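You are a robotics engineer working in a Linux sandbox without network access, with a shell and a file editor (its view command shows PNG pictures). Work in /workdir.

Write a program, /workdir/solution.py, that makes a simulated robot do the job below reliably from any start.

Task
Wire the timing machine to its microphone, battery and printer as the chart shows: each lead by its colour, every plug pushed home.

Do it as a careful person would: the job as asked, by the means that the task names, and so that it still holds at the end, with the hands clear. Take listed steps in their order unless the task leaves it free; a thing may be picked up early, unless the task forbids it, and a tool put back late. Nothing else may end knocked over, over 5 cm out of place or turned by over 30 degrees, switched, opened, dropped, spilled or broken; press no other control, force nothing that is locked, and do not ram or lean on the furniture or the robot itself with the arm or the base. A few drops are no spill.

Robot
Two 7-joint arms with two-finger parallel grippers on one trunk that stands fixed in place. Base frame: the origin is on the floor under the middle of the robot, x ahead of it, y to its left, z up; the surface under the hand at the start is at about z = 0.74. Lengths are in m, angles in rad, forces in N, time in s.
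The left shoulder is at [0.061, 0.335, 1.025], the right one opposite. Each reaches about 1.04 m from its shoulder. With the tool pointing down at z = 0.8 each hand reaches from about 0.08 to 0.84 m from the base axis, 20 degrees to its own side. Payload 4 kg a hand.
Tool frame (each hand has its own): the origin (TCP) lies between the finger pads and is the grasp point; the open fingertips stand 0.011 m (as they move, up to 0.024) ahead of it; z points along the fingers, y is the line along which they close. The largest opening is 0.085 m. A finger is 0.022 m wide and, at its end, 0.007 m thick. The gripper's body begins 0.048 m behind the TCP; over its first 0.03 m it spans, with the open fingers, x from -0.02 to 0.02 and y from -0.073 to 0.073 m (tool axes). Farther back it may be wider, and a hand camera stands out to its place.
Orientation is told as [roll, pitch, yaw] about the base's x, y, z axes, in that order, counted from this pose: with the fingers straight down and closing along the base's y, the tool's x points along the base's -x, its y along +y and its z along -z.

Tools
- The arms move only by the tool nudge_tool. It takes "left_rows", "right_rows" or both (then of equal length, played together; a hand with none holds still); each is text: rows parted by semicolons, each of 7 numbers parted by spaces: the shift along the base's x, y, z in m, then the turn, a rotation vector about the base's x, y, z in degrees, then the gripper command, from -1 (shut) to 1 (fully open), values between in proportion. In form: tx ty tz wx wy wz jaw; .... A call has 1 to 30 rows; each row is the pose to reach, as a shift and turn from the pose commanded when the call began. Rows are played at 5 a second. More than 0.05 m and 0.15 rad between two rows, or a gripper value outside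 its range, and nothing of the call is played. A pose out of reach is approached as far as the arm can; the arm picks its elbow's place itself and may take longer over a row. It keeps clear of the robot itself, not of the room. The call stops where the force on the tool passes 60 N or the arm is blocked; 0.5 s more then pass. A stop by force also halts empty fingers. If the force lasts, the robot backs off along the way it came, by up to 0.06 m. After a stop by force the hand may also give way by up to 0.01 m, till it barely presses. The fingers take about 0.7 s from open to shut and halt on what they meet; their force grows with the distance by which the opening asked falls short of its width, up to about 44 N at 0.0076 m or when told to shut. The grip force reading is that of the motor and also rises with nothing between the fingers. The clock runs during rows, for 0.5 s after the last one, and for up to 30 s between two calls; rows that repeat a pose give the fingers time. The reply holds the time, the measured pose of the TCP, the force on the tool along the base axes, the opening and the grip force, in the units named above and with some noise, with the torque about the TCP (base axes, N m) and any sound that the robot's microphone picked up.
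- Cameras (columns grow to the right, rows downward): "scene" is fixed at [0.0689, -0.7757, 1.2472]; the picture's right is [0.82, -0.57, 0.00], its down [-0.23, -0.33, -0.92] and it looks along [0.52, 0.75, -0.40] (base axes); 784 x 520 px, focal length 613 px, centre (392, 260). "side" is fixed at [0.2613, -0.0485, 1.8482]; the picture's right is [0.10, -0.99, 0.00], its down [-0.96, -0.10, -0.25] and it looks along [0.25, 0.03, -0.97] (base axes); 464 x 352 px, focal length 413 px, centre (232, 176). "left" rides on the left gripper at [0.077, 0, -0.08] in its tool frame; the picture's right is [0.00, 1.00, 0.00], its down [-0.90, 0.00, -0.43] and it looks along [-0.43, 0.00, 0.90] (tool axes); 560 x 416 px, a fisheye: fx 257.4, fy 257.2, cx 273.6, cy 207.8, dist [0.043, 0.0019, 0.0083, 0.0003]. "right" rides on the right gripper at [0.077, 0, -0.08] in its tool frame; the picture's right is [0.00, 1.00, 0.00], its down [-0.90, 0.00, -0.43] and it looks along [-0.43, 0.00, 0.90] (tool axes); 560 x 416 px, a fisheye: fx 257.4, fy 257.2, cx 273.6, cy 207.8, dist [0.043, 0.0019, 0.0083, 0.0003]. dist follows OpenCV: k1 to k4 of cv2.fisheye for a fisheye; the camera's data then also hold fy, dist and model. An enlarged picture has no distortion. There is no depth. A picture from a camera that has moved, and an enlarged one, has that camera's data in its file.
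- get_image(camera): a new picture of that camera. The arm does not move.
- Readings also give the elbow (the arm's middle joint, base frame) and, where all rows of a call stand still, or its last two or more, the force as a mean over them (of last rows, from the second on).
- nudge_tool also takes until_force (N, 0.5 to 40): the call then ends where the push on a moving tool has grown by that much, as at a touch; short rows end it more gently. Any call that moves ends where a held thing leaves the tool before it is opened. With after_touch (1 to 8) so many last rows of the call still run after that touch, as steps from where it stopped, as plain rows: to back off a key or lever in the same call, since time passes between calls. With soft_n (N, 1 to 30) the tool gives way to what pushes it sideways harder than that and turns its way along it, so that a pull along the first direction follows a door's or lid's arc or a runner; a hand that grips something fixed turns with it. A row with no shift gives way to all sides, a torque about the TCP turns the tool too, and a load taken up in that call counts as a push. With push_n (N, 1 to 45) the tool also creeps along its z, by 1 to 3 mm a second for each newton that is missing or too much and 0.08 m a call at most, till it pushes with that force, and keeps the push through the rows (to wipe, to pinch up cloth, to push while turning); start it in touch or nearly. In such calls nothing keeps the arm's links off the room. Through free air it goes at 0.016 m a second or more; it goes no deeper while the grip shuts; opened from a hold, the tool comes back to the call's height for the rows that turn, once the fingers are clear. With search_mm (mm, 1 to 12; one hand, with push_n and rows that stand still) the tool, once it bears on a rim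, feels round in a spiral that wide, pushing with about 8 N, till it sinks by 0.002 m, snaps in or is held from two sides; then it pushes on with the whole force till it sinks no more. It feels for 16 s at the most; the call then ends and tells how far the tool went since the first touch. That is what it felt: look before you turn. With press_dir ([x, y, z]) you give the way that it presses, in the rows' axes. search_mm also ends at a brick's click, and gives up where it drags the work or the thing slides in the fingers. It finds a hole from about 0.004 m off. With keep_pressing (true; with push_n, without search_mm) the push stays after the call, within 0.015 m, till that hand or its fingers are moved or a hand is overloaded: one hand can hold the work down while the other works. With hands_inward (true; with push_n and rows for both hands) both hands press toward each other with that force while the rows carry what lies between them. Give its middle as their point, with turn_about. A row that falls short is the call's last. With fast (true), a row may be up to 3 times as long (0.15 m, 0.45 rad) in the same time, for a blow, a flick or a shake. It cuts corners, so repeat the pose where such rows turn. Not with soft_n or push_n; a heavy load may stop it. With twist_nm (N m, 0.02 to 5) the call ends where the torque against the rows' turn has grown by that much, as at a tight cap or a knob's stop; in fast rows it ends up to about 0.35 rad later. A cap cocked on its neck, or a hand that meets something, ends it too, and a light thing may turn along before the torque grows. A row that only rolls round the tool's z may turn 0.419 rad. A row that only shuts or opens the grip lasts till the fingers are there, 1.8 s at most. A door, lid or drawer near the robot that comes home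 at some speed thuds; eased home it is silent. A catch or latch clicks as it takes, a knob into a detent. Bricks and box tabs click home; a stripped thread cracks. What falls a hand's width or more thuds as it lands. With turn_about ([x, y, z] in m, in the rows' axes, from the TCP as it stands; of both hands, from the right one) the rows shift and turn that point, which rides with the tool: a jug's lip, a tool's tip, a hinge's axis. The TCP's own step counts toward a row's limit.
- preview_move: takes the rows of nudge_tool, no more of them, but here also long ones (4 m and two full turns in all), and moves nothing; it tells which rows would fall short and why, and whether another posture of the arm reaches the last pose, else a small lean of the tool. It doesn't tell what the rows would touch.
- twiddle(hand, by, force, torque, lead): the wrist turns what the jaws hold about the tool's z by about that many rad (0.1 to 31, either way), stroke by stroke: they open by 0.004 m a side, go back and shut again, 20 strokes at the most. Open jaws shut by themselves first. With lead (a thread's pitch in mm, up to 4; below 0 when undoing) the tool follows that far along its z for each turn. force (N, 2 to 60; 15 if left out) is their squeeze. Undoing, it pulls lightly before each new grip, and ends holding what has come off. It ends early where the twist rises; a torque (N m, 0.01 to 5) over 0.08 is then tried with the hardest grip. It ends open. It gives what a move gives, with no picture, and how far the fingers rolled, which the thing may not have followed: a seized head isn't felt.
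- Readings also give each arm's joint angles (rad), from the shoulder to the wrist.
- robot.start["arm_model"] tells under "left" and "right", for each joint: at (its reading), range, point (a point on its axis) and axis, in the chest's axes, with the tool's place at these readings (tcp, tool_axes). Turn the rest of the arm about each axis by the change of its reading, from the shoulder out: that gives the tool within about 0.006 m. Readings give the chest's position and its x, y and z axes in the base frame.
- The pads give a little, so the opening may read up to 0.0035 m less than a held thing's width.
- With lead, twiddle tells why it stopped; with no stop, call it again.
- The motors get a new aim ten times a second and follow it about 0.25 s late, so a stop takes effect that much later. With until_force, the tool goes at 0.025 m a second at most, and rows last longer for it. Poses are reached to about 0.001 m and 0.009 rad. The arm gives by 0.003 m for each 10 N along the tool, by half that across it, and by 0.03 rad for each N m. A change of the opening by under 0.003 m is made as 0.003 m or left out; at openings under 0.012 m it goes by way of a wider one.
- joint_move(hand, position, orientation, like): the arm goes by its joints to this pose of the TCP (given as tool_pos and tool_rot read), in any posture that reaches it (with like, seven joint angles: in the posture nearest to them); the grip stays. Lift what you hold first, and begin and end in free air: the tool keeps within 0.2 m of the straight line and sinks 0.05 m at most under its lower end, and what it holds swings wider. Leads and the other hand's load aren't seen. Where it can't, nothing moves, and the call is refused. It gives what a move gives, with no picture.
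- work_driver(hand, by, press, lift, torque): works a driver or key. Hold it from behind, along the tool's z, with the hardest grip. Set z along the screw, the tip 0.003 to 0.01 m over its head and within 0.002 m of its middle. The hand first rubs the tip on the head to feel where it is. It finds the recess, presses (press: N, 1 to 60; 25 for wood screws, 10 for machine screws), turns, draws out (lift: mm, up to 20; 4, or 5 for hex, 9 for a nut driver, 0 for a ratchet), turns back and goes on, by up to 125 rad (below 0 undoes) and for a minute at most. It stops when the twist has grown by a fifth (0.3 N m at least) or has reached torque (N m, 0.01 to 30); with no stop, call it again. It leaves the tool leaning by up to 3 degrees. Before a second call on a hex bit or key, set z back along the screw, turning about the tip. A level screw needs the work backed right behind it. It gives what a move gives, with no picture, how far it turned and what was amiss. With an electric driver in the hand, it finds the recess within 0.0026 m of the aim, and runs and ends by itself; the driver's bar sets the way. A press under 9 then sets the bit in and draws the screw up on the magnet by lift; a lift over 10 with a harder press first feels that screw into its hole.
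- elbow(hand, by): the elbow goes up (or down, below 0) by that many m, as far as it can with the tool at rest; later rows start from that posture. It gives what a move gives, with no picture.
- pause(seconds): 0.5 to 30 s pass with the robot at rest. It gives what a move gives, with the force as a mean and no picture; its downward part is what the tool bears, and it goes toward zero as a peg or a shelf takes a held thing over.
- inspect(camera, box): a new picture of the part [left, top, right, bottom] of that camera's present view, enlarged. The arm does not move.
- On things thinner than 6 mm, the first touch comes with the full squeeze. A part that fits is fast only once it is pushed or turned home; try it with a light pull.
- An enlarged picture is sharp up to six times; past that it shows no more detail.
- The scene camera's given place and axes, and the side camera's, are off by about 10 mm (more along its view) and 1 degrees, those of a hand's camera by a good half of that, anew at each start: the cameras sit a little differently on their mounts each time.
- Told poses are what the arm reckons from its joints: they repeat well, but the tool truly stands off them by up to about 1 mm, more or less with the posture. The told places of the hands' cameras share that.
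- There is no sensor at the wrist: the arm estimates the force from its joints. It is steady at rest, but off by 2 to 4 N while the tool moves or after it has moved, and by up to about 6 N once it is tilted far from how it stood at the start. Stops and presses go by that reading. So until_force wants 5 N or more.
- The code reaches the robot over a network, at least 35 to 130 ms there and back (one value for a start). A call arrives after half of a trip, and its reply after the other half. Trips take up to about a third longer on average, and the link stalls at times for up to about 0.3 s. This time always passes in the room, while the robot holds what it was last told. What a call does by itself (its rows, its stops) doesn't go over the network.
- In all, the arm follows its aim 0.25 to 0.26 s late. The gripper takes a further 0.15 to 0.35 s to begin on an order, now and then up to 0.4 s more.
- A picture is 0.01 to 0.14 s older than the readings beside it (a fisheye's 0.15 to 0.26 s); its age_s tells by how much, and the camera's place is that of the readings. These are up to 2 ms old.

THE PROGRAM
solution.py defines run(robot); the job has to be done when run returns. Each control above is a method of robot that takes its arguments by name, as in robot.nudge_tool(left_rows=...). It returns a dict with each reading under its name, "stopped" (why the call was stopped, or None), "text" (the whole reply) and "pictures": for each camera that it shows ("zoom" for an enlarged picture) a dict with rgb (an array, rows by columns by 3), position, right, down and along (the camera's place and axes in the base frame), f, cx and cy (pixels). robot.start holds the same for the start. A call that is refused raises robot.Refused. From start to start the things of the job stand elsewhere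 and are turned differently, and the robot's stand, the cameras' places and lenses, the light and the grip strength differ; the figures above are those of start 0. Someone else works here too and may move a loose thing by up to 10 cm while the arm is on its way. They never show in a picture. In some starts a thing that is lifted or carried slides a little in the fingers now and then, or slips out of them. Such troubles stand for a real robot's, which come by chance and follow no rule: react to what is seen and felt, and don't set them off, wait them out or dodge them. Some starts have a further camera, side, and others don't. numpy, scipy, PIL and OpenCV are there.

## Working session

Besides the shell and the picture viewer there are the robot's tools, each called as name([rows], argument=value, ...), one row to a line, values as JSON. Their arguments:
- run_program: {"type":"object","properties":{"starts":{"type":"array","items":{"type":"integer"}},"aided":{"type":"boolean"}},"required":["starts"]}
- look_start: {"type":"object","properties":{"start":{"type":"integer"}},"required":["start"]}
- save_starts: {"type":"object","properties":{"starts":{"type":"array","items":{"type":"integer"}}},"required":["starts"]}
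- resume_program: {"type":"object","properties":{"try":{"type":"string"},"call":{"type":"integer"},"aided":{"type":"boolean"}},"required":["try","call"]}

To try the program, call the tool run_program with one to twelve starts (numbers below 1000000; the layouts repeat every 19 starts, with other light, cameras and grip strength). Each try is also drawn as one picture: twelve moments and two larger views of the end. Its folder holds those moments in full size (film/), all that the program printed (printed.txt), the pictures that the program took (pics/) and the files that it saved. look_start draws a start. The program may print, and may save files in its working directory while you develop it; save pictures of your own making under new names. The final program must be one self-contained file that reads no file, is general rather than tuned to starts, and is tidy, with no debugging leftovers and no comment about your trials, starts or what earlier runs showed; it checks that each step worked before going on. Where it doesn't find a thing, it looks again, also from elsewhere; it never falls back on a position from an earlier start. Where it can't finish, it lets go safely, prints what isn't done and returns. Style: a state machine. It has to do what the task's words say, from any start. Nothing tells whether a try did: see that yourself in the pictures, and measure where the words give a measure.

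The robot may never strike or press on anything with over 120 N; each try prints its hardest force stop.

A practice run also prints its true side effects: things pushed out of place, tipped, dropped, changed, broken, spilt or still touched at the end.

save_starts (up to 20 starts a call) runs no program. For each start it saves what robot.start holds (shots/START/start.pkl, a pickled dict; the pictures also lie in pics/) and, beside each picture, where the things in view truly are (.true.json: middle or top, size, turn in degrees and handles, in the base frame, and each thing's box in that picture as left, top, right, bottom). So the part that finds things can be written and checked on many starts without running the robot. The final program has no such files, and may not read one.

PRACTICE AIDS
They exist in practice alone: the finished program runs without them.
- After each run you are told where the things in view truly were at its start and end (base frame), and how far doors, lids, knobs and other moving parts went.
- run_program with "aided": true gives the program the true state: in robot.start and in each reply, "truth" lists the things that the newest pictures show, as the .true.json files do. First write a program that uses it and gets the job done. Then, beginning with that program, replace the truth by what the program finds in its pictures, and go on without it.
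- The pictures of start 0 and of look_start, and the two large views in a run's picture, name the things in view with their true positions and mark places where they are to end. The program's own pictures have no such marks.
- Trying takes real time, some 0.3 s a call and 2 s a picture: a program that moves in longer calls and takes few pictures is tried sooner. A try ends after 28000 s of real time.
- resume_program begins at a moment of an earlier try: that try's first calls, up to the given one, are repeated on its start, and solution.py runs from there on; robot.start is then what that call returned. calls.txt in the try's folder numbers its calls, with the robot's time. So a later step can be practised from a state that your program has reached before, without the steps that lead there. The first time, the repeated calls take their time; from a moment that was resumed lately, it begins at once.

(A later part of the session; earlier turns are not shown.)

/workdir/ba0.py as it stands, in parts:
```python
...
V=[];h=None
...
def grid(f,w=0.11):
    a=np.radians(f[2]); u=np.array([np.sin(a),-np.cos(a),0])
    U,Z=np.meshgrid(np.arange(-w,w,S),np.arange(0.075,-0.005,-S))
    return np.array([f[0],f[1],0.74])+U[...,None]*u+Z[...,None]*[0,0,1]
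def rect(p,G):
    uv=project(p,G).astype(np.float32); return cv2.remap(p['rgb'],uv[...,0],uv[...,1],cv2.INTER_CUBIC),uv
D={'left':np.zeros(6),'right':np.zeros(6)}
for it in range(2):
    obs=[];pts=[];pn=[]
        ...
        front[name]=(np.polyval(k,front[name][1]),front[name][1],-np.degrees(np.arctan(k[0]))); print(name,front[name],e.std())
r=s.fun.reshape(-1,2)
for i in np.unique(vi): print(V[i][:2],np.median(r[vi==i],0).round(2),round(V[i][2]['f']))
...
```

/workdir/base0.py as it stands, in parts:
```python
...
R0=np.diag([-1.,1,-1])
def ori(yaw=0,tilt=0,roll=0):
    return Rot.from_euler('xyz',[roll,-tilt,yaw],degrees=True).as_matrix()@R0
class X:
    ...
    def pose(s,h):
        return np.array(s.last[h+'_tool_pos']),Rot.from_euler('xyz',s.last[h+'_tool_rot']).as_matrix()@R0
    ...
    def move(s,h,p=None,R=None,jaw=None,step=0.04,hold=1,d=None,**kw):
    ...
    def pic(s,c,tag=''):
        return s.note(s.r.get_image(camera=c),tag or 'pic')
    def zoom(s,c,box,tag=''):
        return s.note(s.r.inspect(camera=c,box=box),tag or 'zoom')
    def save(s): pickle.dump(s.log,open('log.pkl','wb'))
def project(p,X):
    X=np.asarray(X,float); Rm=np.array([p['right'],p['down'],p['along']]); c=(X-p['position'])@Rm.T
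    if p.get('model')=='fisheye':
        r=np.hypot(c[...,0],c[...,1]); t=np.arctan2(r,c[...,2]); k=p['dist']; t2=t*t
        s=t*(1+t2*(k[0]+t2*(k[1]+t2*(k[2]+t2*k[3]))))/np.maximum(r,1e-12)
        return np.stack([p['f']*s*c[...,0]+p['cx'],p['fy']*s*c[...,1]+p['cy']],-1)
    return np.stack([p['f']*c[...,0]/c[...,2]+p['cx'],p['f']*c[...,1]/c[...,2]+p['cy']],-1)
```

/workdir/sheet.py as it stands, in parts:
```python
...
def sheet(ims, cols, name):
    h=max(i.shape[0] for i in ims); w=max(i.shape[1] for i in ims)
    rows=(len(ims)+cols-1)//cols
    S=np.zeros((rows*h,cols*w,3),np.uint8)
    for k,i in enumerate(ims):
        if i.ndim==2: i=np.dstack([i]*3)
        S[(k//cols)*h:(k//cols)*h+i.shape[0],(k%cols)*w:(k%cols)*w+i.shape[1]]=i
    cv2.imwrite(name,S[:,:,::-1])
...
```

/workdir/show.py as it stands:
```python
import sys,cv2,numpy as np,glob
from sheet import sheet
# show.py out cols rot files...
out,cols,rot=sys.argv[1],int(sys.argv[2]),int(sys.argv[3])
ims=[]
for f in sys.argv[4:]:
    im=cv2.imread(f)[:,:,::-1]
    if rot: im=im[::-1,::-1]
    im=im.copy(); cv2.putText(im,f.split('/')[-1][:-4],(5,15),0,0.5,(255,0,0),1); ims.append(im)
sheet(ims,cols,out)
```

View /workdir/v/a.png

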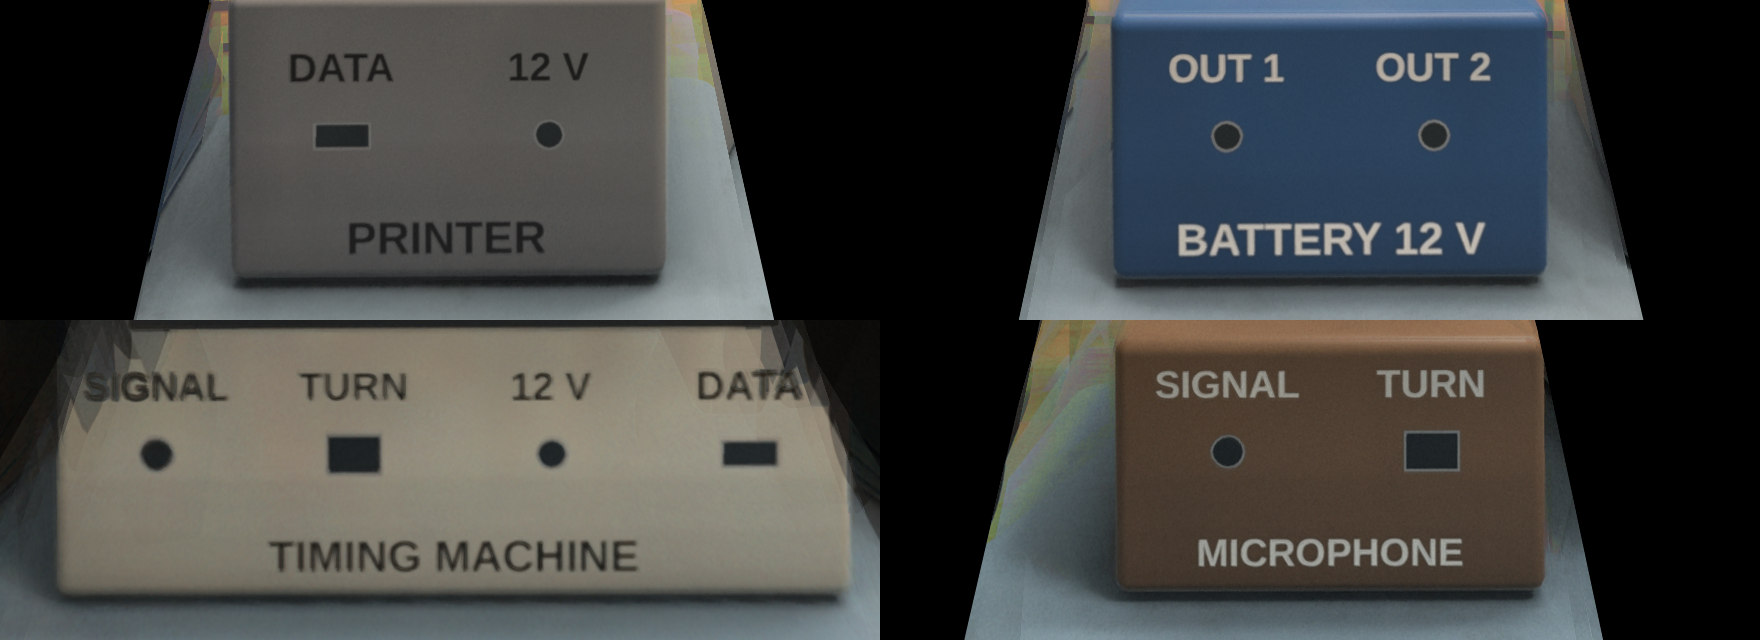

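```bash
cd /workdir; cat > t2.py <<'E'
import pickle,numpy as np,cv2
from scipy.spatial.transform import Rotation as Rot
from base0 import project
from sheet import sheet
D,front,ims=pickle.load(open('cal0.pkl','rb'))
def corr(p,d):
    q=dict(p); Rm=np.array([p['right'],p['down'],p['along']])
    q['position']=p['position']+d[:3]@Rm
    Rm=Rot.from_rotvec(d[3:]).as_matrix().T@Rm
    q['right'],q['down'],q['along']=Rm; return q
S=0.00025
for (n,f),im in zip(front.items(),ims):
    g=cv2.cvtColor(im,cv2.COLOR_RGB2GRAY)[105:165]
    _,lab,st,c=cv2.connectedComponentsWithStats((g<48).astype(np.uint8))
    a=np.radians(f[2]); u=np.array([np.sin(a),-np.cos(a),0])
    for s,cc in zip(st[1:],c[1:]):
        if 300<s[4]<3000 and s[2]<70: print(n,s[2:4]*S*1000,(np.array([f[0],f[1],0.815])+u*(cc[0]*S-0.11)-[0,0,(cc[1]+105)*S]).round(4), cc[0]*S)
log=pickle.load(open('runs/002_start0/log.pkl','rb'))
P=[];h=None
for tag,r in log:
    if tag=='pic': h=list(r['pictures'])[0]; P.append([corr(r['pictures'][h],D[h])])
    if tag=='zoom': P[-1].append(corr(r['pictures']['zoom'],D[h]))
out=[]
for k,(x,y,yaw) in zip((5,6,7,8),[(0.532,-0.213,-3),(0.533,-0.063,16),(0.522,0.316,-2),(0.526,0.153,-13)]):
    a=np.radians(yaw); e=np.array([np.cos(a),np.sin(a),0]); n=np.array([-e[1],e[0],0])
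    U,W=np.meshgrid(np.arange(-0.06,0.04,0.000125),np.arange(0.015,-0.015,-0.000125))
    G=np.array([x,y,0.746])+U[...,None]*e+W[...,None]*n
    for p in P[k][:2]:
        uv=project(p,G).astype(np.float32); im=cv2.remap(p['rgb'],uv[...,0],uv[...,1],cv2.INTER_CUBIC)
        for t in range(0,800,40): cv2.line(im,(t,0),(t,10 if t%80 else 20),(255,255,0))
        cv2.line(im,(480,0),(480,40),(255,0,0)); cv2.line(im,(780,120),(800,120),(255,0,0))
        out.append(im)
sheet(out,2,'v/a.png')
E
python3 t2.py
```

```text
printer [6.25 6.  ] [ 0.653  -0.3206  0.7815] 0.1371504424778761
printer [13.   5.5] [ 0.6631 -0.2699  0.7811] 0.08544791666666668
battery [6.   5.75] [ 0.657  -0.1863  0.7813] 0.1384068287037037
battery [6.   5.75] [ 0.6517 -0.1348  0.781 ] 0.08663378684807256
machine [10.75 15.  ] [ 0.638  -0.0655  0.7821] 0.21561734437751007
machine [12.5   8.25] [0.6314 0.0615 0.7815] 0.08843947858472999
machine [7.25 6.75] [0.6289 0.1109 0.7814] 0.03903552631578948
machine [6.   5.75] [0.634  0.0122 0.7816] 0.13785205314009663
machine [12.5  5. ] [ 0.6366 -0.0372  0.7817] 0.18729489164086688
mic [12.5  8.5] [0.625  0.2092 0.7824] 0.137875
mic [7.25 7.  ] [0.6276 0.2601 0.7822] 0.08684516129032258
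```

View /workdir/v/a.png

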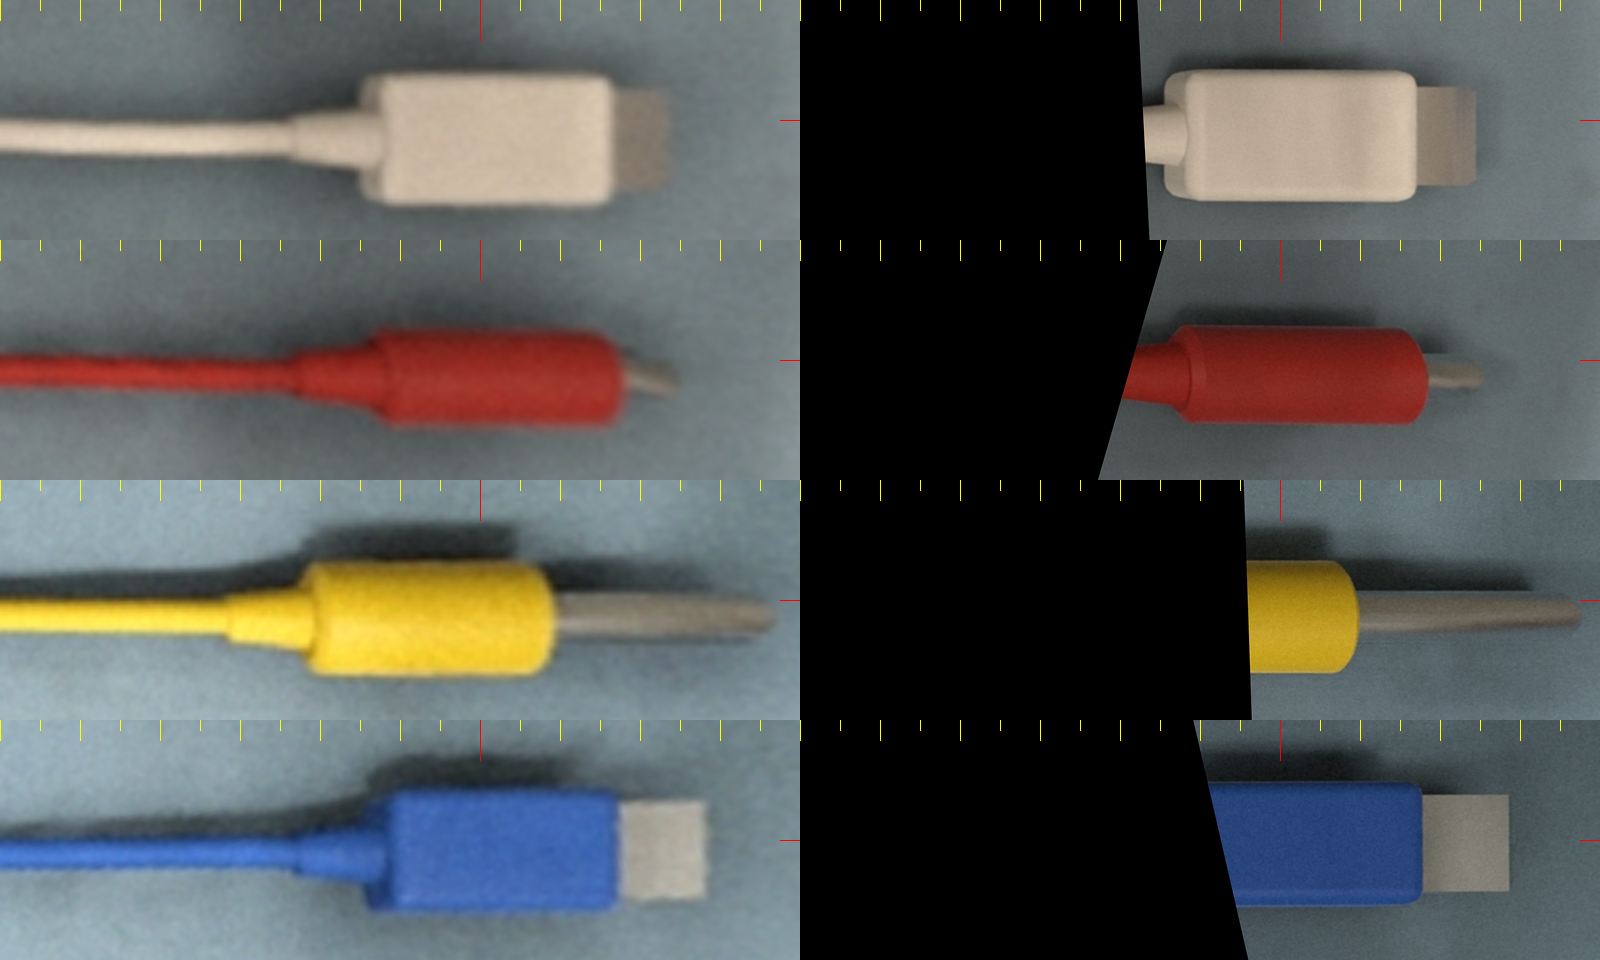

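```bash
cd /workdir; cat >> base0.py <<'E'
def corr(p,d):
    q=dict(p); Rm=np.array([p['right'],p['down'],p['along']])
    q['position']=p['position']+d[:3]@Rm
    Rm=Rot.from_rotvec(d[3:]).as_matrix().T@Rm
    q['right'],q['down'],q['along']=Rm; return q
E
cat > t3.py <<'E'
from base0 import *
from sheet import sheet
D,front,ims=pickle.load(open('cal0.pkl','rb'))
log=pickle.load(open('runs/003_start0/log.pkl','rb'))
out=[]
for tag,r in log:
    if tag=='move': last=r
    if tag=='fingers':
        if 'zoom' not in r['pictures']: h=list(r['pictures'])[0]; continue
        p=corr(r['pictures']['zoom'],D[h]); t=np.array(last[h+'_tool_pos']); R=Rot.from_euler('xyz',last[h+'_tool_rot']).as_matrix()@R0; g=last[h+'_finger_gap']
        print(h,g,(r['pictures']['zoom']['position']-t)@R,np.array([r['pictures']['zoom'][k] for k in('right','down','along')])@R)
        if g>0.04 and g<0.08 or g<0.001: continue
        im=cv2.resize((255*(p['rgb']/255)**0.6).astype(np.uint8),None,fx=2,fy=2,interpolation=cv2.INTER_CUBIC)
        for s in(-1,1):
            for z in np.arange(-0.025,0.026,0.005):
                for x in(0.011,-0.011):
                    u=project(p,t+R@[x,s*g/2,z])*2+0.5; cv2.circle(im,tuple(int(round(v)) for v in u),2,(255,0,0) if abs(z)>1e-6 else (0,255,0),-1)
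        out.append(im[300:1000])
sheet([out[i] for i in(0,2,3,5)],2,'v/a.png')
E
python3 t3.py | head -8
```

```text
right 0.0852 [ 0.07656779 -0.00108008 -0.08104503] [[-2.03438764e-04  1.00001290e+00 -3.00428544e-04]
 [-9.02554101e-01 -3.78456008e-04 -4.30706073e-01]
 [-4.30702580e-01  6.05870220e-05  9.02542084e-01]]
right 0.0552 [ 0.07656779 -0.00108008 -0.08104503] [[-2.03638764e-04  1.00001310e+00 -2.00428944e-04]
 [-9.02554101e-01 -3.78456008e-04 -4.30706073e-01]
 [-4.30702580e-01  6.05870220e-05  9.02542084e-01]]
right 0.0304 [ 0.07656779 -0.00108008 -0.08104503] [[-2.03638764e-04  1.00001310e+00 -2.00428944e-04]
 [-9.02554601e-01 -2.78457460e-04 -4.30706274e-01]
```

View /workdir/v/a.png

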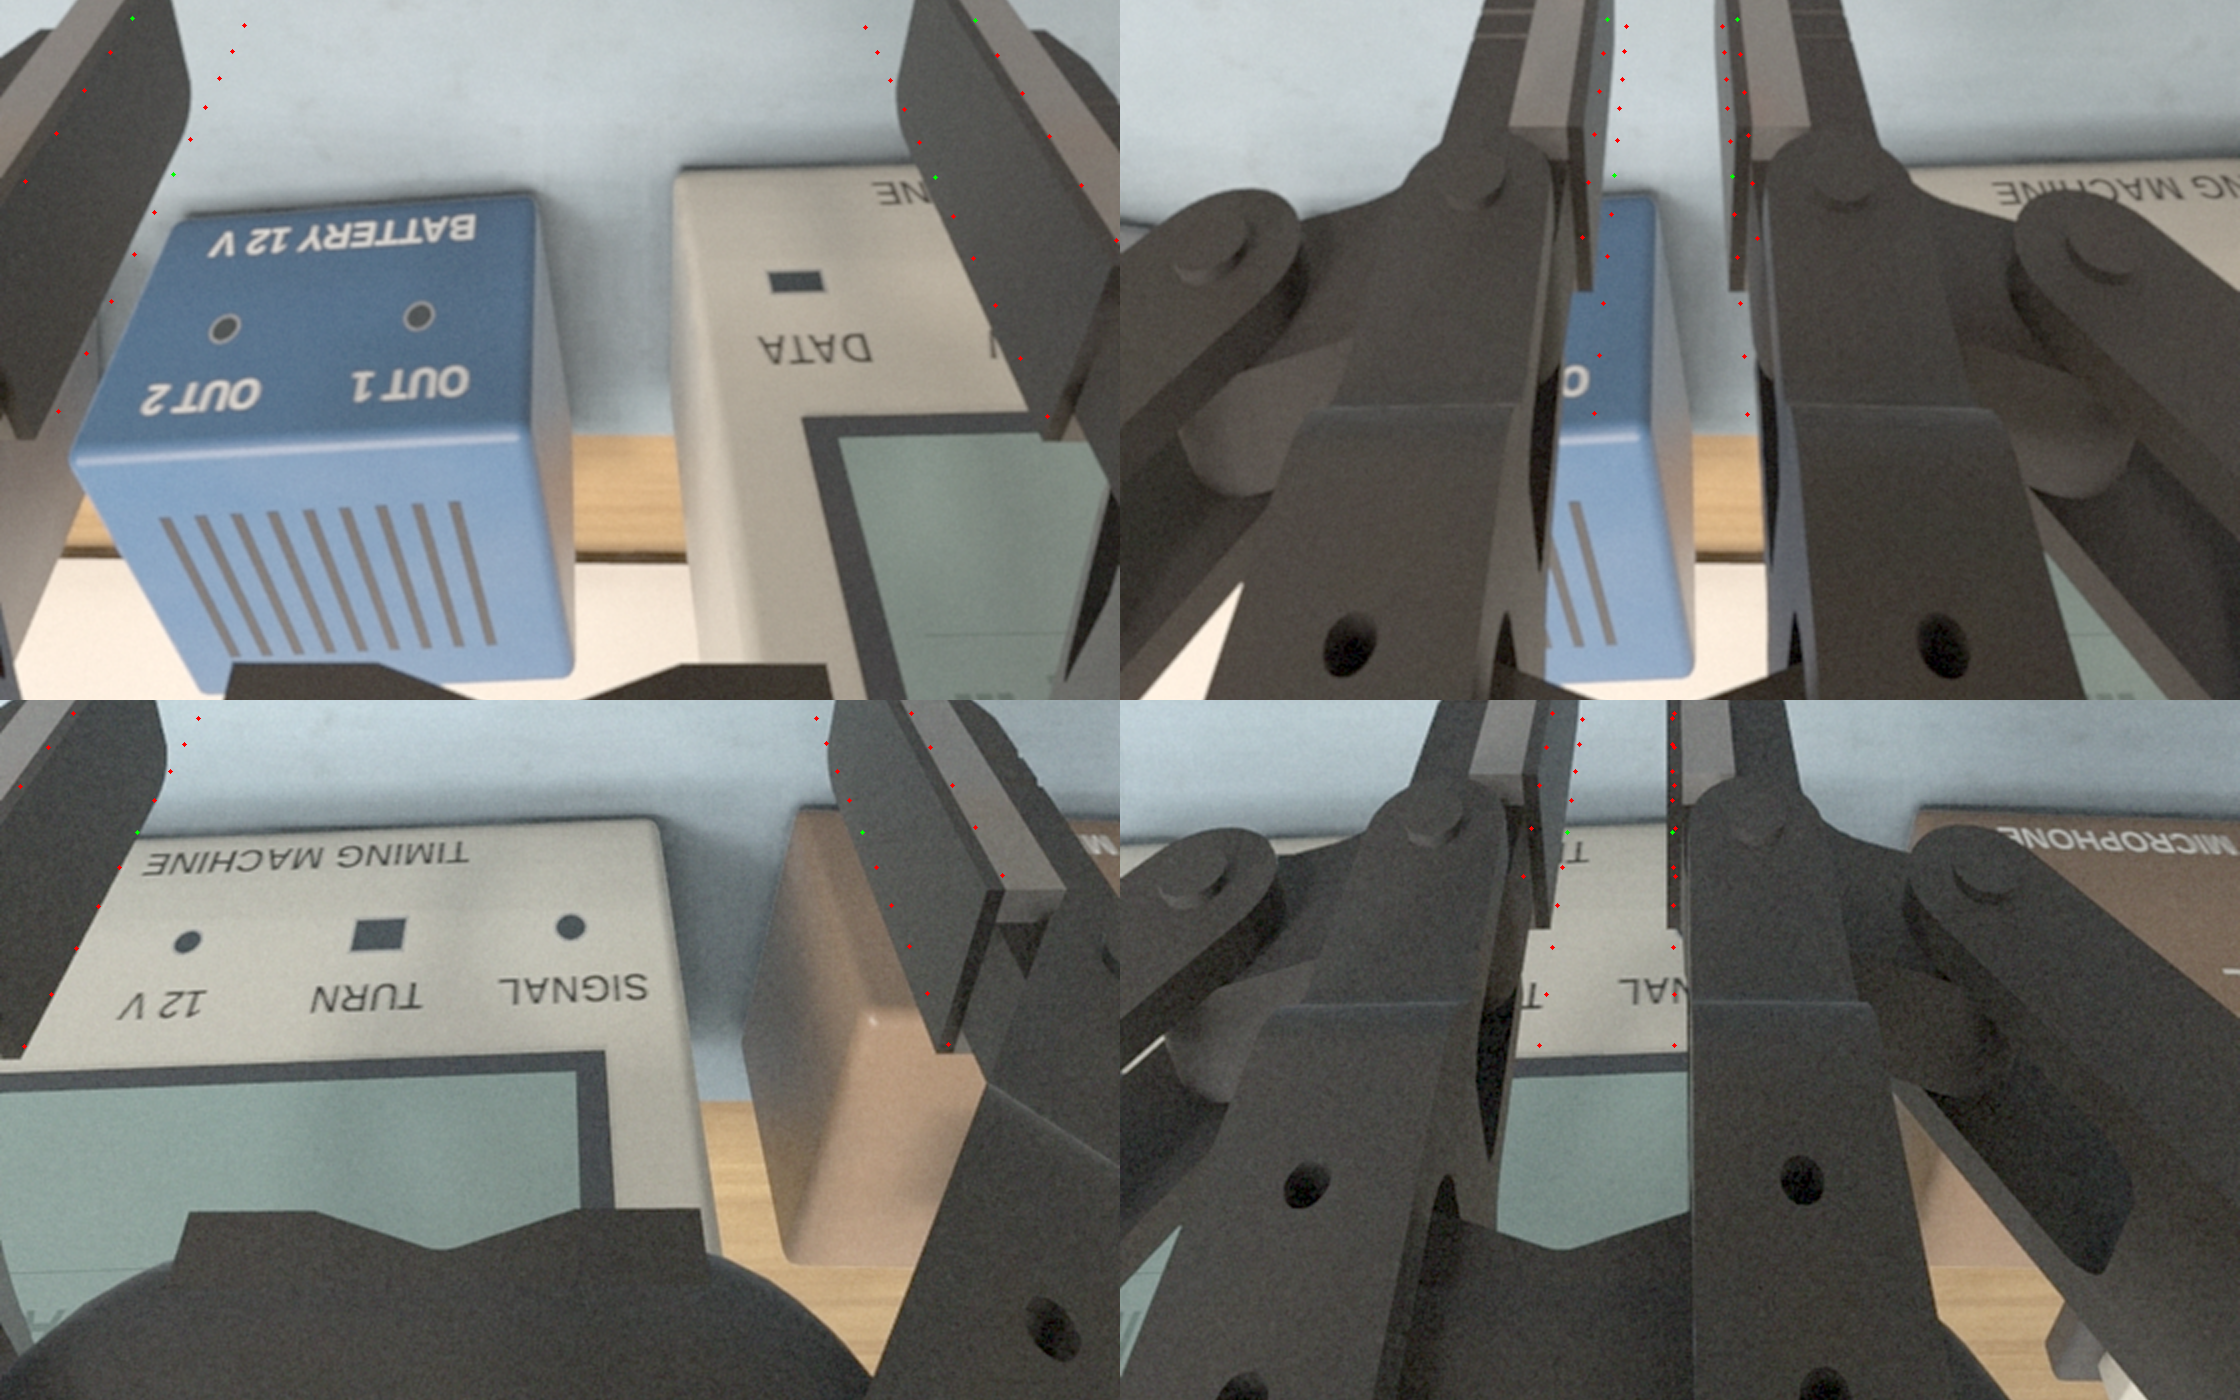

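```bash
cd /workdir; cat > t4.py <<'E'
from base0 import *
np.set_printoptions(precision=4,suppress=True)
for i in range(6):
    d=pickle.load(open(f'shots/{i}/start.pkl','rb'))
    o=[]
    for h in('left','right'):
        t=np.array(d[h+'_tool_pos']); R=Rot.from_euler('xyz',d[h+'_tool_rot']).as_matrix()@R0; p=d['pictures'][h]
        o+=[(p['position']-t)@R,p['along']@R]
    print(i,*o)
log=pickle.load(open('runs/003_start0/log.pkl','rb'))
k=0
for tag,r in log:
    if tag=='move': last=r
    elif 'zoom' not in r['pictures']:
        h=list(r['pictures'])[0]; t=np.array(last[h+'_tool_pos']); R=Rot.from_euler('xyz',last[h+'_tool_rot']).as_matrix()@R0; p=r['pictures'][h]
        k+=1
        if k%4==0: print(h,(p['position']-t)@R,p['along']@R,p['right']@R,last[h+'_joint angles'])
E
python3 t4.py
```

```text
0 [ 0.0783 -0.0013 -0.0799] [-0.4309  0.0002  0.9024] [ 0.0769 -0.001  -0.0808] [-0.4307 -0.0002  0.9025]
1 [ 0.0773 -0.0014 -0.0797] [-0.43    0.0013  0.9029] [ 0.0761 -0.0004 -0.0809] [-0.4299  0.0018  0.9029]
2 [ 0.0763  0.0006 -0.0795] [-0.4299 -0.0025  0.9029] [ 0.0764  0.0012 -0.0807] [-0.4307 -0.0013  0.9025]
3 [ 0.0754 -0.0004 -0.0799] [-0.4298  0.0002  0.903 ] [ 0.0762  0.0006 -0.081 ] [-0.4297 -0.0009  0.9029]
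4 [ 0.0786 -0.0001 -0.0797] [-0.4301 -0.0009  0.9028] [ 0.077  -0.0008 -0.0809] [-0.4311  0.0003  0.9023]
5 [ 0.0764 -0.0015 -0.0795] [-0.431  -0.0001  0.9023] [ 0.0761 -0.0001 -0.0811] [-0.4298 -0.0003  0.903 ]
right [ 0.0764 -0.0009 -0.081 ] [-0.4306  0.0007  0.9025] [ 0.0001  1.     -0.0008] [-0.335, 0.67, -0.623, 1.686, 0.515, 0.857, 2.644]
right [ 0.0765 -0.0007 -0.0806] [-0.4312  0.0001  0.9023] [0.0004 1.     0.0001] [-0.005, 0.66, -0.623, 1.861, 0.993, 0.628, 1.885]
right [ 0.076  -0.0008 -0.0806] [-0.43   -0.0011  0.9028] [0.0001 1.     0.0013] [0.442, 0.609, 0.014, 1.969, 1.199, 0.218, 1.571]
right [ 0.0767 -0.0011 -0.0807] [-0.4306  0.0004  0.9026] [ 0.0005  1.     -0.0001] [0.23, 0.698, -0.583, 1.808, 1.066, 0.499, 2.058]
right [ 0.0765 -0.0004 -0.0813] [-0.4308 -0.0014  0.9023] [-0.0014  1.      0.0009] [0.199, 0.761, -0.677, 1.625, 0.73, 0.607, 1.977]
right [ 0.0766 -0.0011 -0.081 ] [-0.4307  0.0001  0.9025] [-0.0002  1.     -0.0002] [0.066, 0.754, -0.702, 1.583, 0.548, 1.012, 2.215]
left [ 0.0788 -0.0005 -0.0806] [-0.4306 -0.0002  0.9025] [0.0002 1.     0.0002] [0.756, 0.555, 0.354, 1.986, 0.433, 0.386, 1.845]
left [ 0.0781 -0.0014 -0.0804] [-0.4303  0.      0.9027] [0.0005 1.     0.0001] [0.314, 0.541, -0.134, 1.869, 0.658, 0.709, 2.18]
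left [ 0.0775 -0.0014 -0.0801] [-0.4311 -0.0002  0.9022] [0.0002 1.0001 0.0002] [0.239, 0.571, -0.3, 1.957, 0.721, 0.258, 2.454]
left [ 0.0782 -0.0014 -0.0796] [-0.4297 -0.0003  0.9029] [-0.0008  1.     -0.0001] [0.234, 0.607, -0.332, 1.777, 0.162, 0.438, 2.564]
left [ 0.0779 -0.0011 -0.0799] [-0.4298 -0.0001  0.9029] [-0.0006  1.     -0.0001] [0.318, 0.658, -0.26, 1.59, 0.197, 0.923, 2.496]
```

```bash
cd /workdir; python3 - <<'E'
s=open('ba0.py').read()
s=s.replace("""for tag,r in log:
    if 'pictures' in r and tag not in('move','fingers'):
        if 'zoom' in r['pictures']: V.append((h,tag,r['pictures']['zoom']))""","""import sys
al=float(sys.argv[1])
for tag,r in log:
    if tag=='move': last=r
    if 'pictures' in r and tag not in('move','fingers'):
        if 'zoom' in r['pictures']:
            p=r['pictures']['zoom']; t=np.array(last[h+'_tool_pos']); R=Rot.from_euler('xyz',last[h+'_tool_rot']).as_matrix()@np.diag([-1,1,-1])
            p['position']=p['position']+al*(t+R@[0.077,0,-0.08]-p['position'])
            V.append((h,tag,p))""")
s=s[:s.index("r=s.fun.reshape")]
s+="""
for name in front: print(name, np.mean(pts[pn==name],0).round(4), np.mean(P[pn==name],0).round(4))
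"""
open('ba1.py','w').write(s.replace("for it in range(2)","for it in range(3)"))
E
for a in -1 -0.5 0 0.5 1; do echo == $a; python3 ba1.py $a | tail -9; done
```

```text
== -1
 -10.82  -0.76] 0.7582395149448757
printer (np.float64(0.658723412034925), -0.294, np.float64(-11.343845476159915)) 2.1073624225230252e-05
battery (np.float64(0.6540552493362921), -0.158, np.float64(5.758876303345303)) 3.674120056347119e-05
machine (np.float64(0.6322754826356843), 0.04, np.float64(2.448259311295032)) 0.00031998795919547986
mic (np.float64(0.6253984617119869), 0.237, np.float64(-2.9131958925402945)) 5.5281758157725275e-05
printer [ 0.6588 -0.2936  0.7753] [ 0.6587 -0.2939  0.7757]
battery [ 0.6543 -0.1593  0.7702] [ 0.6543 -0.16    0.7706]
machine [0.6331 0.0365 0.7693] [0.6325 0.0357 0.7701]
mic [0.6251 0.234  0.7778] [0.6253 0.2344 0.7774]
== -0.5
[ 7.1   4.96  6.93 -9.46  5.62 -1.95  2.1   0.75 11.51  4.2  -9.24 -0.95] 0.6141511622102058
printer (np.float64(0.6585205014517228), -0.294, np.float64(-11.289787013165098)) 1.941185452176453e-05
battery (np.float64(0.6540641418203536), -0.158, np.float64(5.822111454112333)) 3.08907379893172e-05
machine (np.float64(0.6323052206740282), 0.04, np.float64(3.014454760068685)) 2.7804533798395494e-05
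mic (np.float64(0.6259423400140222), 0.237, np.float64(-2.9333483785105265)) 4.7642428369975704e-05
printer [ 0.6588 -0.2923  0.7761] [ 0.6588 -0.2924  0.7765]
battery [ 0.6543 -0.1601  0.7708] [ 0.6543 -0.1604  0.7712]
machine [0.6326 0.0362 0.7711] [0.6325 0.0357 0.7717]
mic [0.6258 0.2358 0.7786] [0.6259 0.2358 0.7784]
== 0
[ 6.6   4.82  6.53 -8.11  6.96 -2.32  1.81  1.53 11.76  5.17 -7.64 -0.76] 0.46225021681027556
printer (np.float64(0.6583064049754651), -0.294, np.float64(-11.240182839285994)) 3.0269482653651195e-05
battery (np.float64(0.6540990823001976), -0.158, np.float64(5.837546720172656)) 2.4325268752204514e-05
machine (np.float64(0.6325300416543342), 0.04, np.float64(2.9935996125832296)) 1.7099081620247887e-05
mic (np.float64(0.6263956417394894), 0.237, np.float64(-2.9515646226246757)) 4.1546212206432946e-05
printer [ 0.6585 -0.2928  0.7757] [ 0.6585 -0.2927  0.7758]
battery [ 0.6542 -0.1592  0.7707] [ 0.6542 -0.1593  0.7709]
machine [0.6328 0.0354 0.7707] [0.6328 0.035  0.771 ]
mic [0.6263 0.2355 0.779 ] [0.6263 0.2355 0.7788]
== 0.5
[ 6.15  4.58  5.98 -6.81  8.2  -2.49  1.5   2.25 11.97  6.19 -6.   -0.31] 0.31947825193859103
printer (np.float64(0.6581033141882173), -0.294, np.float64(-11.176848003123917)) 2.7130193380673738e-05
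battery (np.float64(0.654124641225679), -0.158, np.float64(5.858550107482241)) 9.51095671515957e-06
machine (np.float64(0.6327719370281462), 0.04, np.float64(2.92431405518789)) 1.1996735975727725e-05
mic (np.float64(0.6268715584099749), 0.237, np.float64(-2.948414815265837)) 2.518430923836623e-05
printer [ 0.6585 -0.2918  0.7773] [ 0.6585 -0.2918  0.7775]
battery [ 0.6542 -0.1585  0.7708] [ 0.6542 -0.1585  0.7709]
machine [0.6329 0.037  0.7705] [0.6329 0.0366 0.7709]
mic [0.6268 0.2363 0.7785] [0.6268 0.2363 0.7784]
== 1
[ 5.8   4.22  5.09 -5.06  9.22 -2.46  1.1   2.79 12.06  7.24 -4.15  0.07] 0.236870912384461
printer (np.float64(0.657900557748348), -0.294, np.float64(-11.135979332369391)) 1.4917432448765336e-05
battery (np.float64(0.6541421040796751), -0.158, np.float64(5.887010455920642)) 9.409335351234286e-06
machine (np.float64(0.6330211378205527), 0.04, np.float64(2.826611094813328)) 2.661825317176596e-05
mic (np.float64(0.6273392610706635), 0.237, np.float64(-2.9685716643874733)) 1.834903859934187e-05
printer [ 0.6585 -0.291   0.7768] [ 0.6585 -0.2911  0.7769]
battery [ 0.6541 -0.1581  0.7707] [ 0.6541 -0.158   0.7706]
machine [0.6331 0.0375 0.7703] [0.6332 0.037  0.7705]
mic [0.6273 0.237  0.7779] [0.6273 0.237  0.7778]
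```

```bash
cd /workdir; for a in 1.5 2; do echo == $a; python3 ba1.py $a | tail -9 | head -1; done
python3 - <<'E'
s=open('ba1.py').read()
s=s.replace("            V.append((h,tag,p))","            a=np.radians(25.5); p['right']=R@[0,1,0]; p['down']=R@[-np.cos(a),0,-np.sin(a)]; p['along']=R@[-np.sin(a),0,np.cos(a)]\n            V.append((h,tag,p))")
s+="""
ims=[]
for name in front:
    G=grid(front[name]); ims.append(np.median([rect(corr(v[2],D[v[0]]),G)[0] for v in V if v[1]==name],0).astype(np.uint8))
sheet(ims,2,'v/a.png'); pickle.dump((D,front,ims),open('cal0.pkl','wb'))
"""
open('ba2.py','w').write(s)
E
python3 ba2.py 1 | tail -9; python3 t2.py | head -12
```

```text
== 1.5
[ 5.42  3.78  4.15 -3.43 10.18 -2.6   0.71  3.3  12.11  8.36 -2.7   0.06] 0.35433305172330165
== 2
[ 5.09  3.29  3.09 -1.3  11.1  -2.73  0.38  3.56 11.93  9.17 -1.5   0.04] 0.5243791441772032
[ 6.14  3.64  3.87 -2.21  7.8  -3.62  0.74  2.01 10.14  9.41 -3.36 -2.34] 0.41343259356668227
printer (np.float64(0.6582724678038221), -0.294, np.float64(-10.969007048114939)) 4.752771629441285e-05
battery (np.float64(0.6540106560185204), -0.158, np.float64(6.056745199046965)) 1.0985245137818504e-05
machine (np.float64(0.6326878365926315), 0.04, np.float64(2.9845055588574674)) 7.139458470653609e-05
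mic (np.float64(0.6276368348355768), 0.237, np.float64(-2.9356403790427614)) 1.0504741902293663e-05
printer [ 0.6588 -0.2915  0.7748] [ 0.6588 -0.2915  0.7748]
battery [ 0.6541 -0.1591  0.7699] [ 0.6541 -0.1587  0.77  ]
machine [0.6329 0.0364 0.7699] [0.6329 0.036  0.77  ]
mic [0.6276 0.2368 0.7765] [0.6276 0.2368 0.7766]
printer [6.25 6.  ] [ 0.6532 -0.3199  0.7799] 0.13640163043478262
printer [13.    5.25] [ 0.6632 -0.2687  0.7797] 0.08421492048643592
battery [6.25 6.  ] [ 0.6514 -0.1336  0.7799] 0.0854738307349666
battery [6.   5.75] [ 0.6569 -0.1855  0.7801] 0.13763850574712644
machine [12.5 15. ] [0.6273 0.1442 0.7819] 0.005624722427831237
machine [11. 15.] [ 0.6382 -0.0654  0.7821] 0.21551214425907753
machine [12.5  8.5] [0.6315 0.0628 0.7801] 0.08712833037300177
machine [7.25 7.  ] [0.6289 0.1127 0.7799] 0.03725041597337771
machine [6.   5.75] [0.6341 0.0129 0.7802] 0.1371643192488263
machine [12.75  5.  ] [ 0.6367 -0.0371  0.7804] 0.1872121443089431
mic [12.75  9.  ] [0.6262 0.2095 0.7801] 0.13749010039040716
mic [7.5  7.25] [0.6289 0.2615 0.7799] 0.0854473076923077
```

```bash
cd /workdir; cat base0.py > solution.py; cat >> solution.py <<'E'
def jawof(g): return g/0.0425-1
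def run(robot):
    x=X(robot)
    np.set_printoptions(precision=4,suppress=True)
    L={'red':(0.048,0.010,0.011),'green':(0.048,0.010,0.011),'white':(0.047,0.009,0.016),'blue':(0.051,0.013,0.015),'yellow':(0.068,0.030,0.013)}
    def plug(h,col,near,sock,syaw):
        T=x.pic('scene')['truth']
        t=min([t for t in T if t['name']==col+' plug'],key=lambda t:np.hypot(t['centre'][0]-near[0],t['centre'][1]-near[1]))
        print(t)
        yaw=t['yaw']+90; a=np.radians(yaw); e=np.array([np.cos(a),np.sin(a),0])
        sh=np.array(t['centre'])+e*(L[col][0]/2-L[col][1])+[0,-0.001,0]
        g=sh-e*0.0215; g[2]=0.74+0.0275
        x.move(h,g+[0,0,0.06],ori(yaw,20),jaw=jawof(0.03),hold=3)
        x.move(h,g+[0,0,0.006],ori(yaw,20))
        r=x.move(h,d=[0,0,-0.012],step=0.001,until_force=6,hold=0); print('touch',r[h+'_tool_pos'],r[h+'_contact_force'],r['stopped'],r[h+'_finger_gap'])
        x.move(h,g,ori(yaw,20))
        r=x.move(h,jaw=-1,hold=2); print('grip',r[h+'_tool_pos'],r[h+'_contact_force'],r[h+'_finger_gap'],r[h+'_grip_force'])
        p=x.pose(h)[0]; off=(sh-p)@e,(t['centre'][2]-0.0005-p[2]); print(off)
        x.move(h,d=[0,0,0.04])
        x.pic(h,'held'); x.zoom(h,[230,210,320,300],'held')
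        a=np.radians(syaw); e=np.array([np.cos(a),np.sin(a),0])
        q=np.array(sock)-e*(off[0]+L[col][1])-[0,0,off[1]]
        x.move(h,q-e*0.02,ori(syaw,20),step=0.02)
        x.move(h,q-e*0.004,ori(syaw,20),hold=2)
        x.move(h,q-e*0.004,ori(syaw,20),hold=2)
        x.pic(h,'front'); r=x.zoom(h,[230,210,320,300],'front')
        for k in range(int(L[col][1]*1000/1.5)+10):
            r=x.move(h,d=e*0.0015,hold=2); p=x.pose(h)[0]-q
            print(k,'depth %.1f side %.1f up %.1f'%(p@e*1000,np.cross(e,p)[2]*1000,p[2]*1000),r[h+'_contact_force'],r[h+'_moment'],r['stopped'],[l for l in r['text'].split('\n') if not l.startswith(('left','right','chest','time'))])
            if -np.dot(r[h+'_contact_force'],e)>35: break
        x.pic(h,'in'); x.zoom(h,[230,210,320,300],'in')
        x.move(h,d=-e*0.003)
        x.move(h,jaw=jawof(0.03),hold=3)
        x.move(h,d=-e*0.02+[0,0,0.05])
        x.pic(h,'after'); x.zoom(h,[200,150,350,300],'after')
        x.move(h,d=-e*0.02+[0,0,0.05])
    plug('right','red',(0.533,-0.063),[0.6514,-0.1336,0.78],6.05)
    plug('right','red',(0.6,0.05),[0.6341,0.0129,0.78],3.0)
    plug('right','white',(0.53,-0.21),[0.6632,-0.2687,0.78],-11)
    x.move('right',[0.45,-0.4,1.0],ori(0,0),jaw=1)
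    plug('left','yellow',(0.52,0.32),[0.6289,0.2615,0.78],-2.95)
    x.save()
E
```

```text
(no output)
```

run_program(starts=[0], aided=true)

```text
start 0: the program ran to its end; ended at 176 s after 167 calls; force stops 0; side effects: none; picture: runs/004_start0/film.png
truly, at the start (base frame, m): yellow lead middle [0.413, 0.278, 0.743]; yellow plug middle [0.522, 0.316, 0.746], turned -92.0 degrees; yellow plug middle [0.519, 0.232, 0.746], turned -92.0 degrees; blue lead middle [0.414, 0.135, 0.743]; blue plug middle [0.526, 0.153, 0.746], turned -103.0 degrees; blue plug middle [0.508, 0.071, 0.746], turned -103.0 degrees; red lead middle [0.422, -0.05, 0.743]; red plug middle [0.511, 0.018, 0.746], turned -74.0 degrees; red plug middle [0.533, -0.063, 0.746], turned -74.0 degrees; white lead middle [0.43, -0.166, 0.743]; white plug middle [0.536, -0.129, 0.745], turned -93.0 degrees; white plug middle [0.532, -0.213, 0.745], turned -93.0 degrees; green lead middle [0.357, -0.309, 0.742]; green plug middle [0.452, -0.248, 0.746], turned -80.0 degrees; green plug middle [0.467, -0.331, 0.746], turned -80.0 degrees; battery pack middle [0.714, -0.152, 0.775], turned -84.0 degrees
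truly, at the end (base frame, m): yellow lead middle [0.495, 0.276, 0.754]; yellow plug middle [0.628, 0.264, 0.78], turned -94.0 degrees; yellow plug middle [0.54, 0.185, 0.746], turned -124.0 degrees; blue lead middle [0.414, 0.135, 0.743]; blue plug middle [0.526, 0.153, 0.746], turned -103.0 degrees; blue plug middle [0.508, 0.071, 0.746], turned -103.0 degrees; red lead middle [0.532, -0.07, 0.761]; red plug middle [0.621, 0.013, 0.78], turned -87.0 degrees; red plug middle [0.638, -0.134, 0.78], turned -84.0 degrees; white lead middle [0.511, -0.235, 0.758]; white plug middle [0.541, -0.129, 0.745], turned -57.0 degrees; white plug middle [0.652, -0.264, 0.78], turned -101.0 degrees; green lead middle [0.357, -0.309, 0.742]; green plug middle [0.452, -0.248, 0.746], turned -80.0 degrees; green plug middle [0.467, -0.331, 0.746], turned -80.0 degrees; microphone stand middle [0.686, 0.234, 0.797], turned -94.0 degrees
ommanded pose now lies on the row's line, as far along as the tool got 0.0304
grip [0.5043, 0.315, 0.7669] [-1.2, -1.4, 0.1] 0.0128 43.9
(np.float64(0.021689217638238095), np.float64(-0.021399999999999975))
0 depth -1.7 side 0.4 up 0.0 [-0.2, -2.2, 0.9] [0.38, -0.15, 0.16] None []
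1 depth -1.1 side -0.0 up 0.2 [-1.3, -0.6, -0.7] [0.23, -0.34, 0.17] None []
2 depth 0.2 side 0.5 up 0.0 [0.2, -1.5, -1.3] [0.26, -0.05, 0.02] None []
3 depth 2.4 side 0.6 up -0.3 [-0.4, -1.7, -2.4] [0.38, -0.05, 0.26] None []
4 depth 3.1 side 0.7 up -0.5 [-0.6, -0.9, -3.9] [0.43, -0.03, 0.35] None []
5 depth 5.5 side 0.4 up -0.4 [-1.3, -1.7, -2.3] [0.55, -0.07, 0.39] None []
6 depth 6.1 side 0.3 up -0.7 [-1.8, -1.2, -2.6] [0.56, -0.05, 0.42] None []
7 depth 8.1 side 0.3 up -0.5 [-0.7, -0.8, -3.5] [0.46, 0.01, 0.35] None []
8 depth 8.9 side 0.2 up -0.3 [-1.2, -0.2, -3.2] [0.47, 0.06, 0.36] None []
9 depth 10.3 side 0.4 up -0.5 [-3.1, 0.2, -2.2] [0.33, 0.04, 0.33] None []
10 depth 11.0 side 0.2 up -0.3 [-4.1, 0.2, -2.2] [0.31, 0.06, 0.27] None []
11 depth 12.2 side 0.3 up -0.7 [-4.1, 1.6, -0.1] [0.19, 0.19, 0.28] None []
12 depth 14.2 side 0.4 up -0.4 [-4.1, 0.8, -1.4] [0.25, 0.09, 0.32] None []
13 depth 15.2 side 0.2 up -0.3 [-4.7, 0.1, -2.7] [0.29, 0.08, 0.27] None []
14 depth 16.5 side 0.1 up -0.2 [-4.7, 0.8, -2.2] [0.19, 0.08, 0.27] None []
15 depth 17.3 side 0.4 up -0.4 [-5.2, 1.0, -1.2] [0.25, 0.19, 0.31] None []
16 depth 18.2 side 0.4 up -0.2 [-7.3, 0.6, -0.1] [0.25, 0.15, 0.42] None []
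17 depth 18.7 side 0.3 up -0.1 [-9.2, 1.8, 0.7] [0.12, 0.16, 0.32] None []
18 depth 19.3 side 0.3 up -0.3 [-11.8, 2.1, 1.4] [0.05, 0.08, 0.21] None []
19 depth 19.5 side 0.3 up -0.3 [-12.3, 2.1, 1.4] [0.05, 0.07, 0.21] None []
20 depth 19.8 side 0.7 up -0.3 [-13.8, 2.1, 2.8] [-0.02, 0.2, 0.18] None []
21 depth 21.7 side 0.7 up -0.3 [-14.4, 2.1, 3.1] [-0.05, 0.08, 0.14] None []
22 depth 23.1 side 0.5 up -0.3 [-14.4, 1.5, 4.0] [0.17, 0.11, 0.25] None []
23 depth 24.9 side 0.7 up -0.4 [-16.4, 2.0, 1.8] [0.1, -0.29, 0.25] None []
24 depth 26.7 side 0.6 up -0.4 [-15.9, 1.6, 2.1] [0.03, -0.09, 0.23] None []
25 depth 27.5 side 0.9 up -0.4 [-15.5, 3.3, 1.3] [-0.12, -0.1, 0.17] None []
26 depth 28.8 side 0.6 up -0.5 [-16.3, 4.3, 2.6] [-0.18, -0.04, 0.1] None []
27 depth 30.3 side 1.1 up -0.4 [-17.0, 3.0, 3.7] [-0.06, 0.03, 0.15] None ['heard: snap']
28 depth 31.1 side 1.3 up -0.5 [-17.9, 2.9, 2.7] [0.02, -0.04, 0.14] None []
29 depth 32.5 side 1.3 up -0.5 [-16.6, 3.7, 3.9] [0.03, 0.22, 0.13] None []
```

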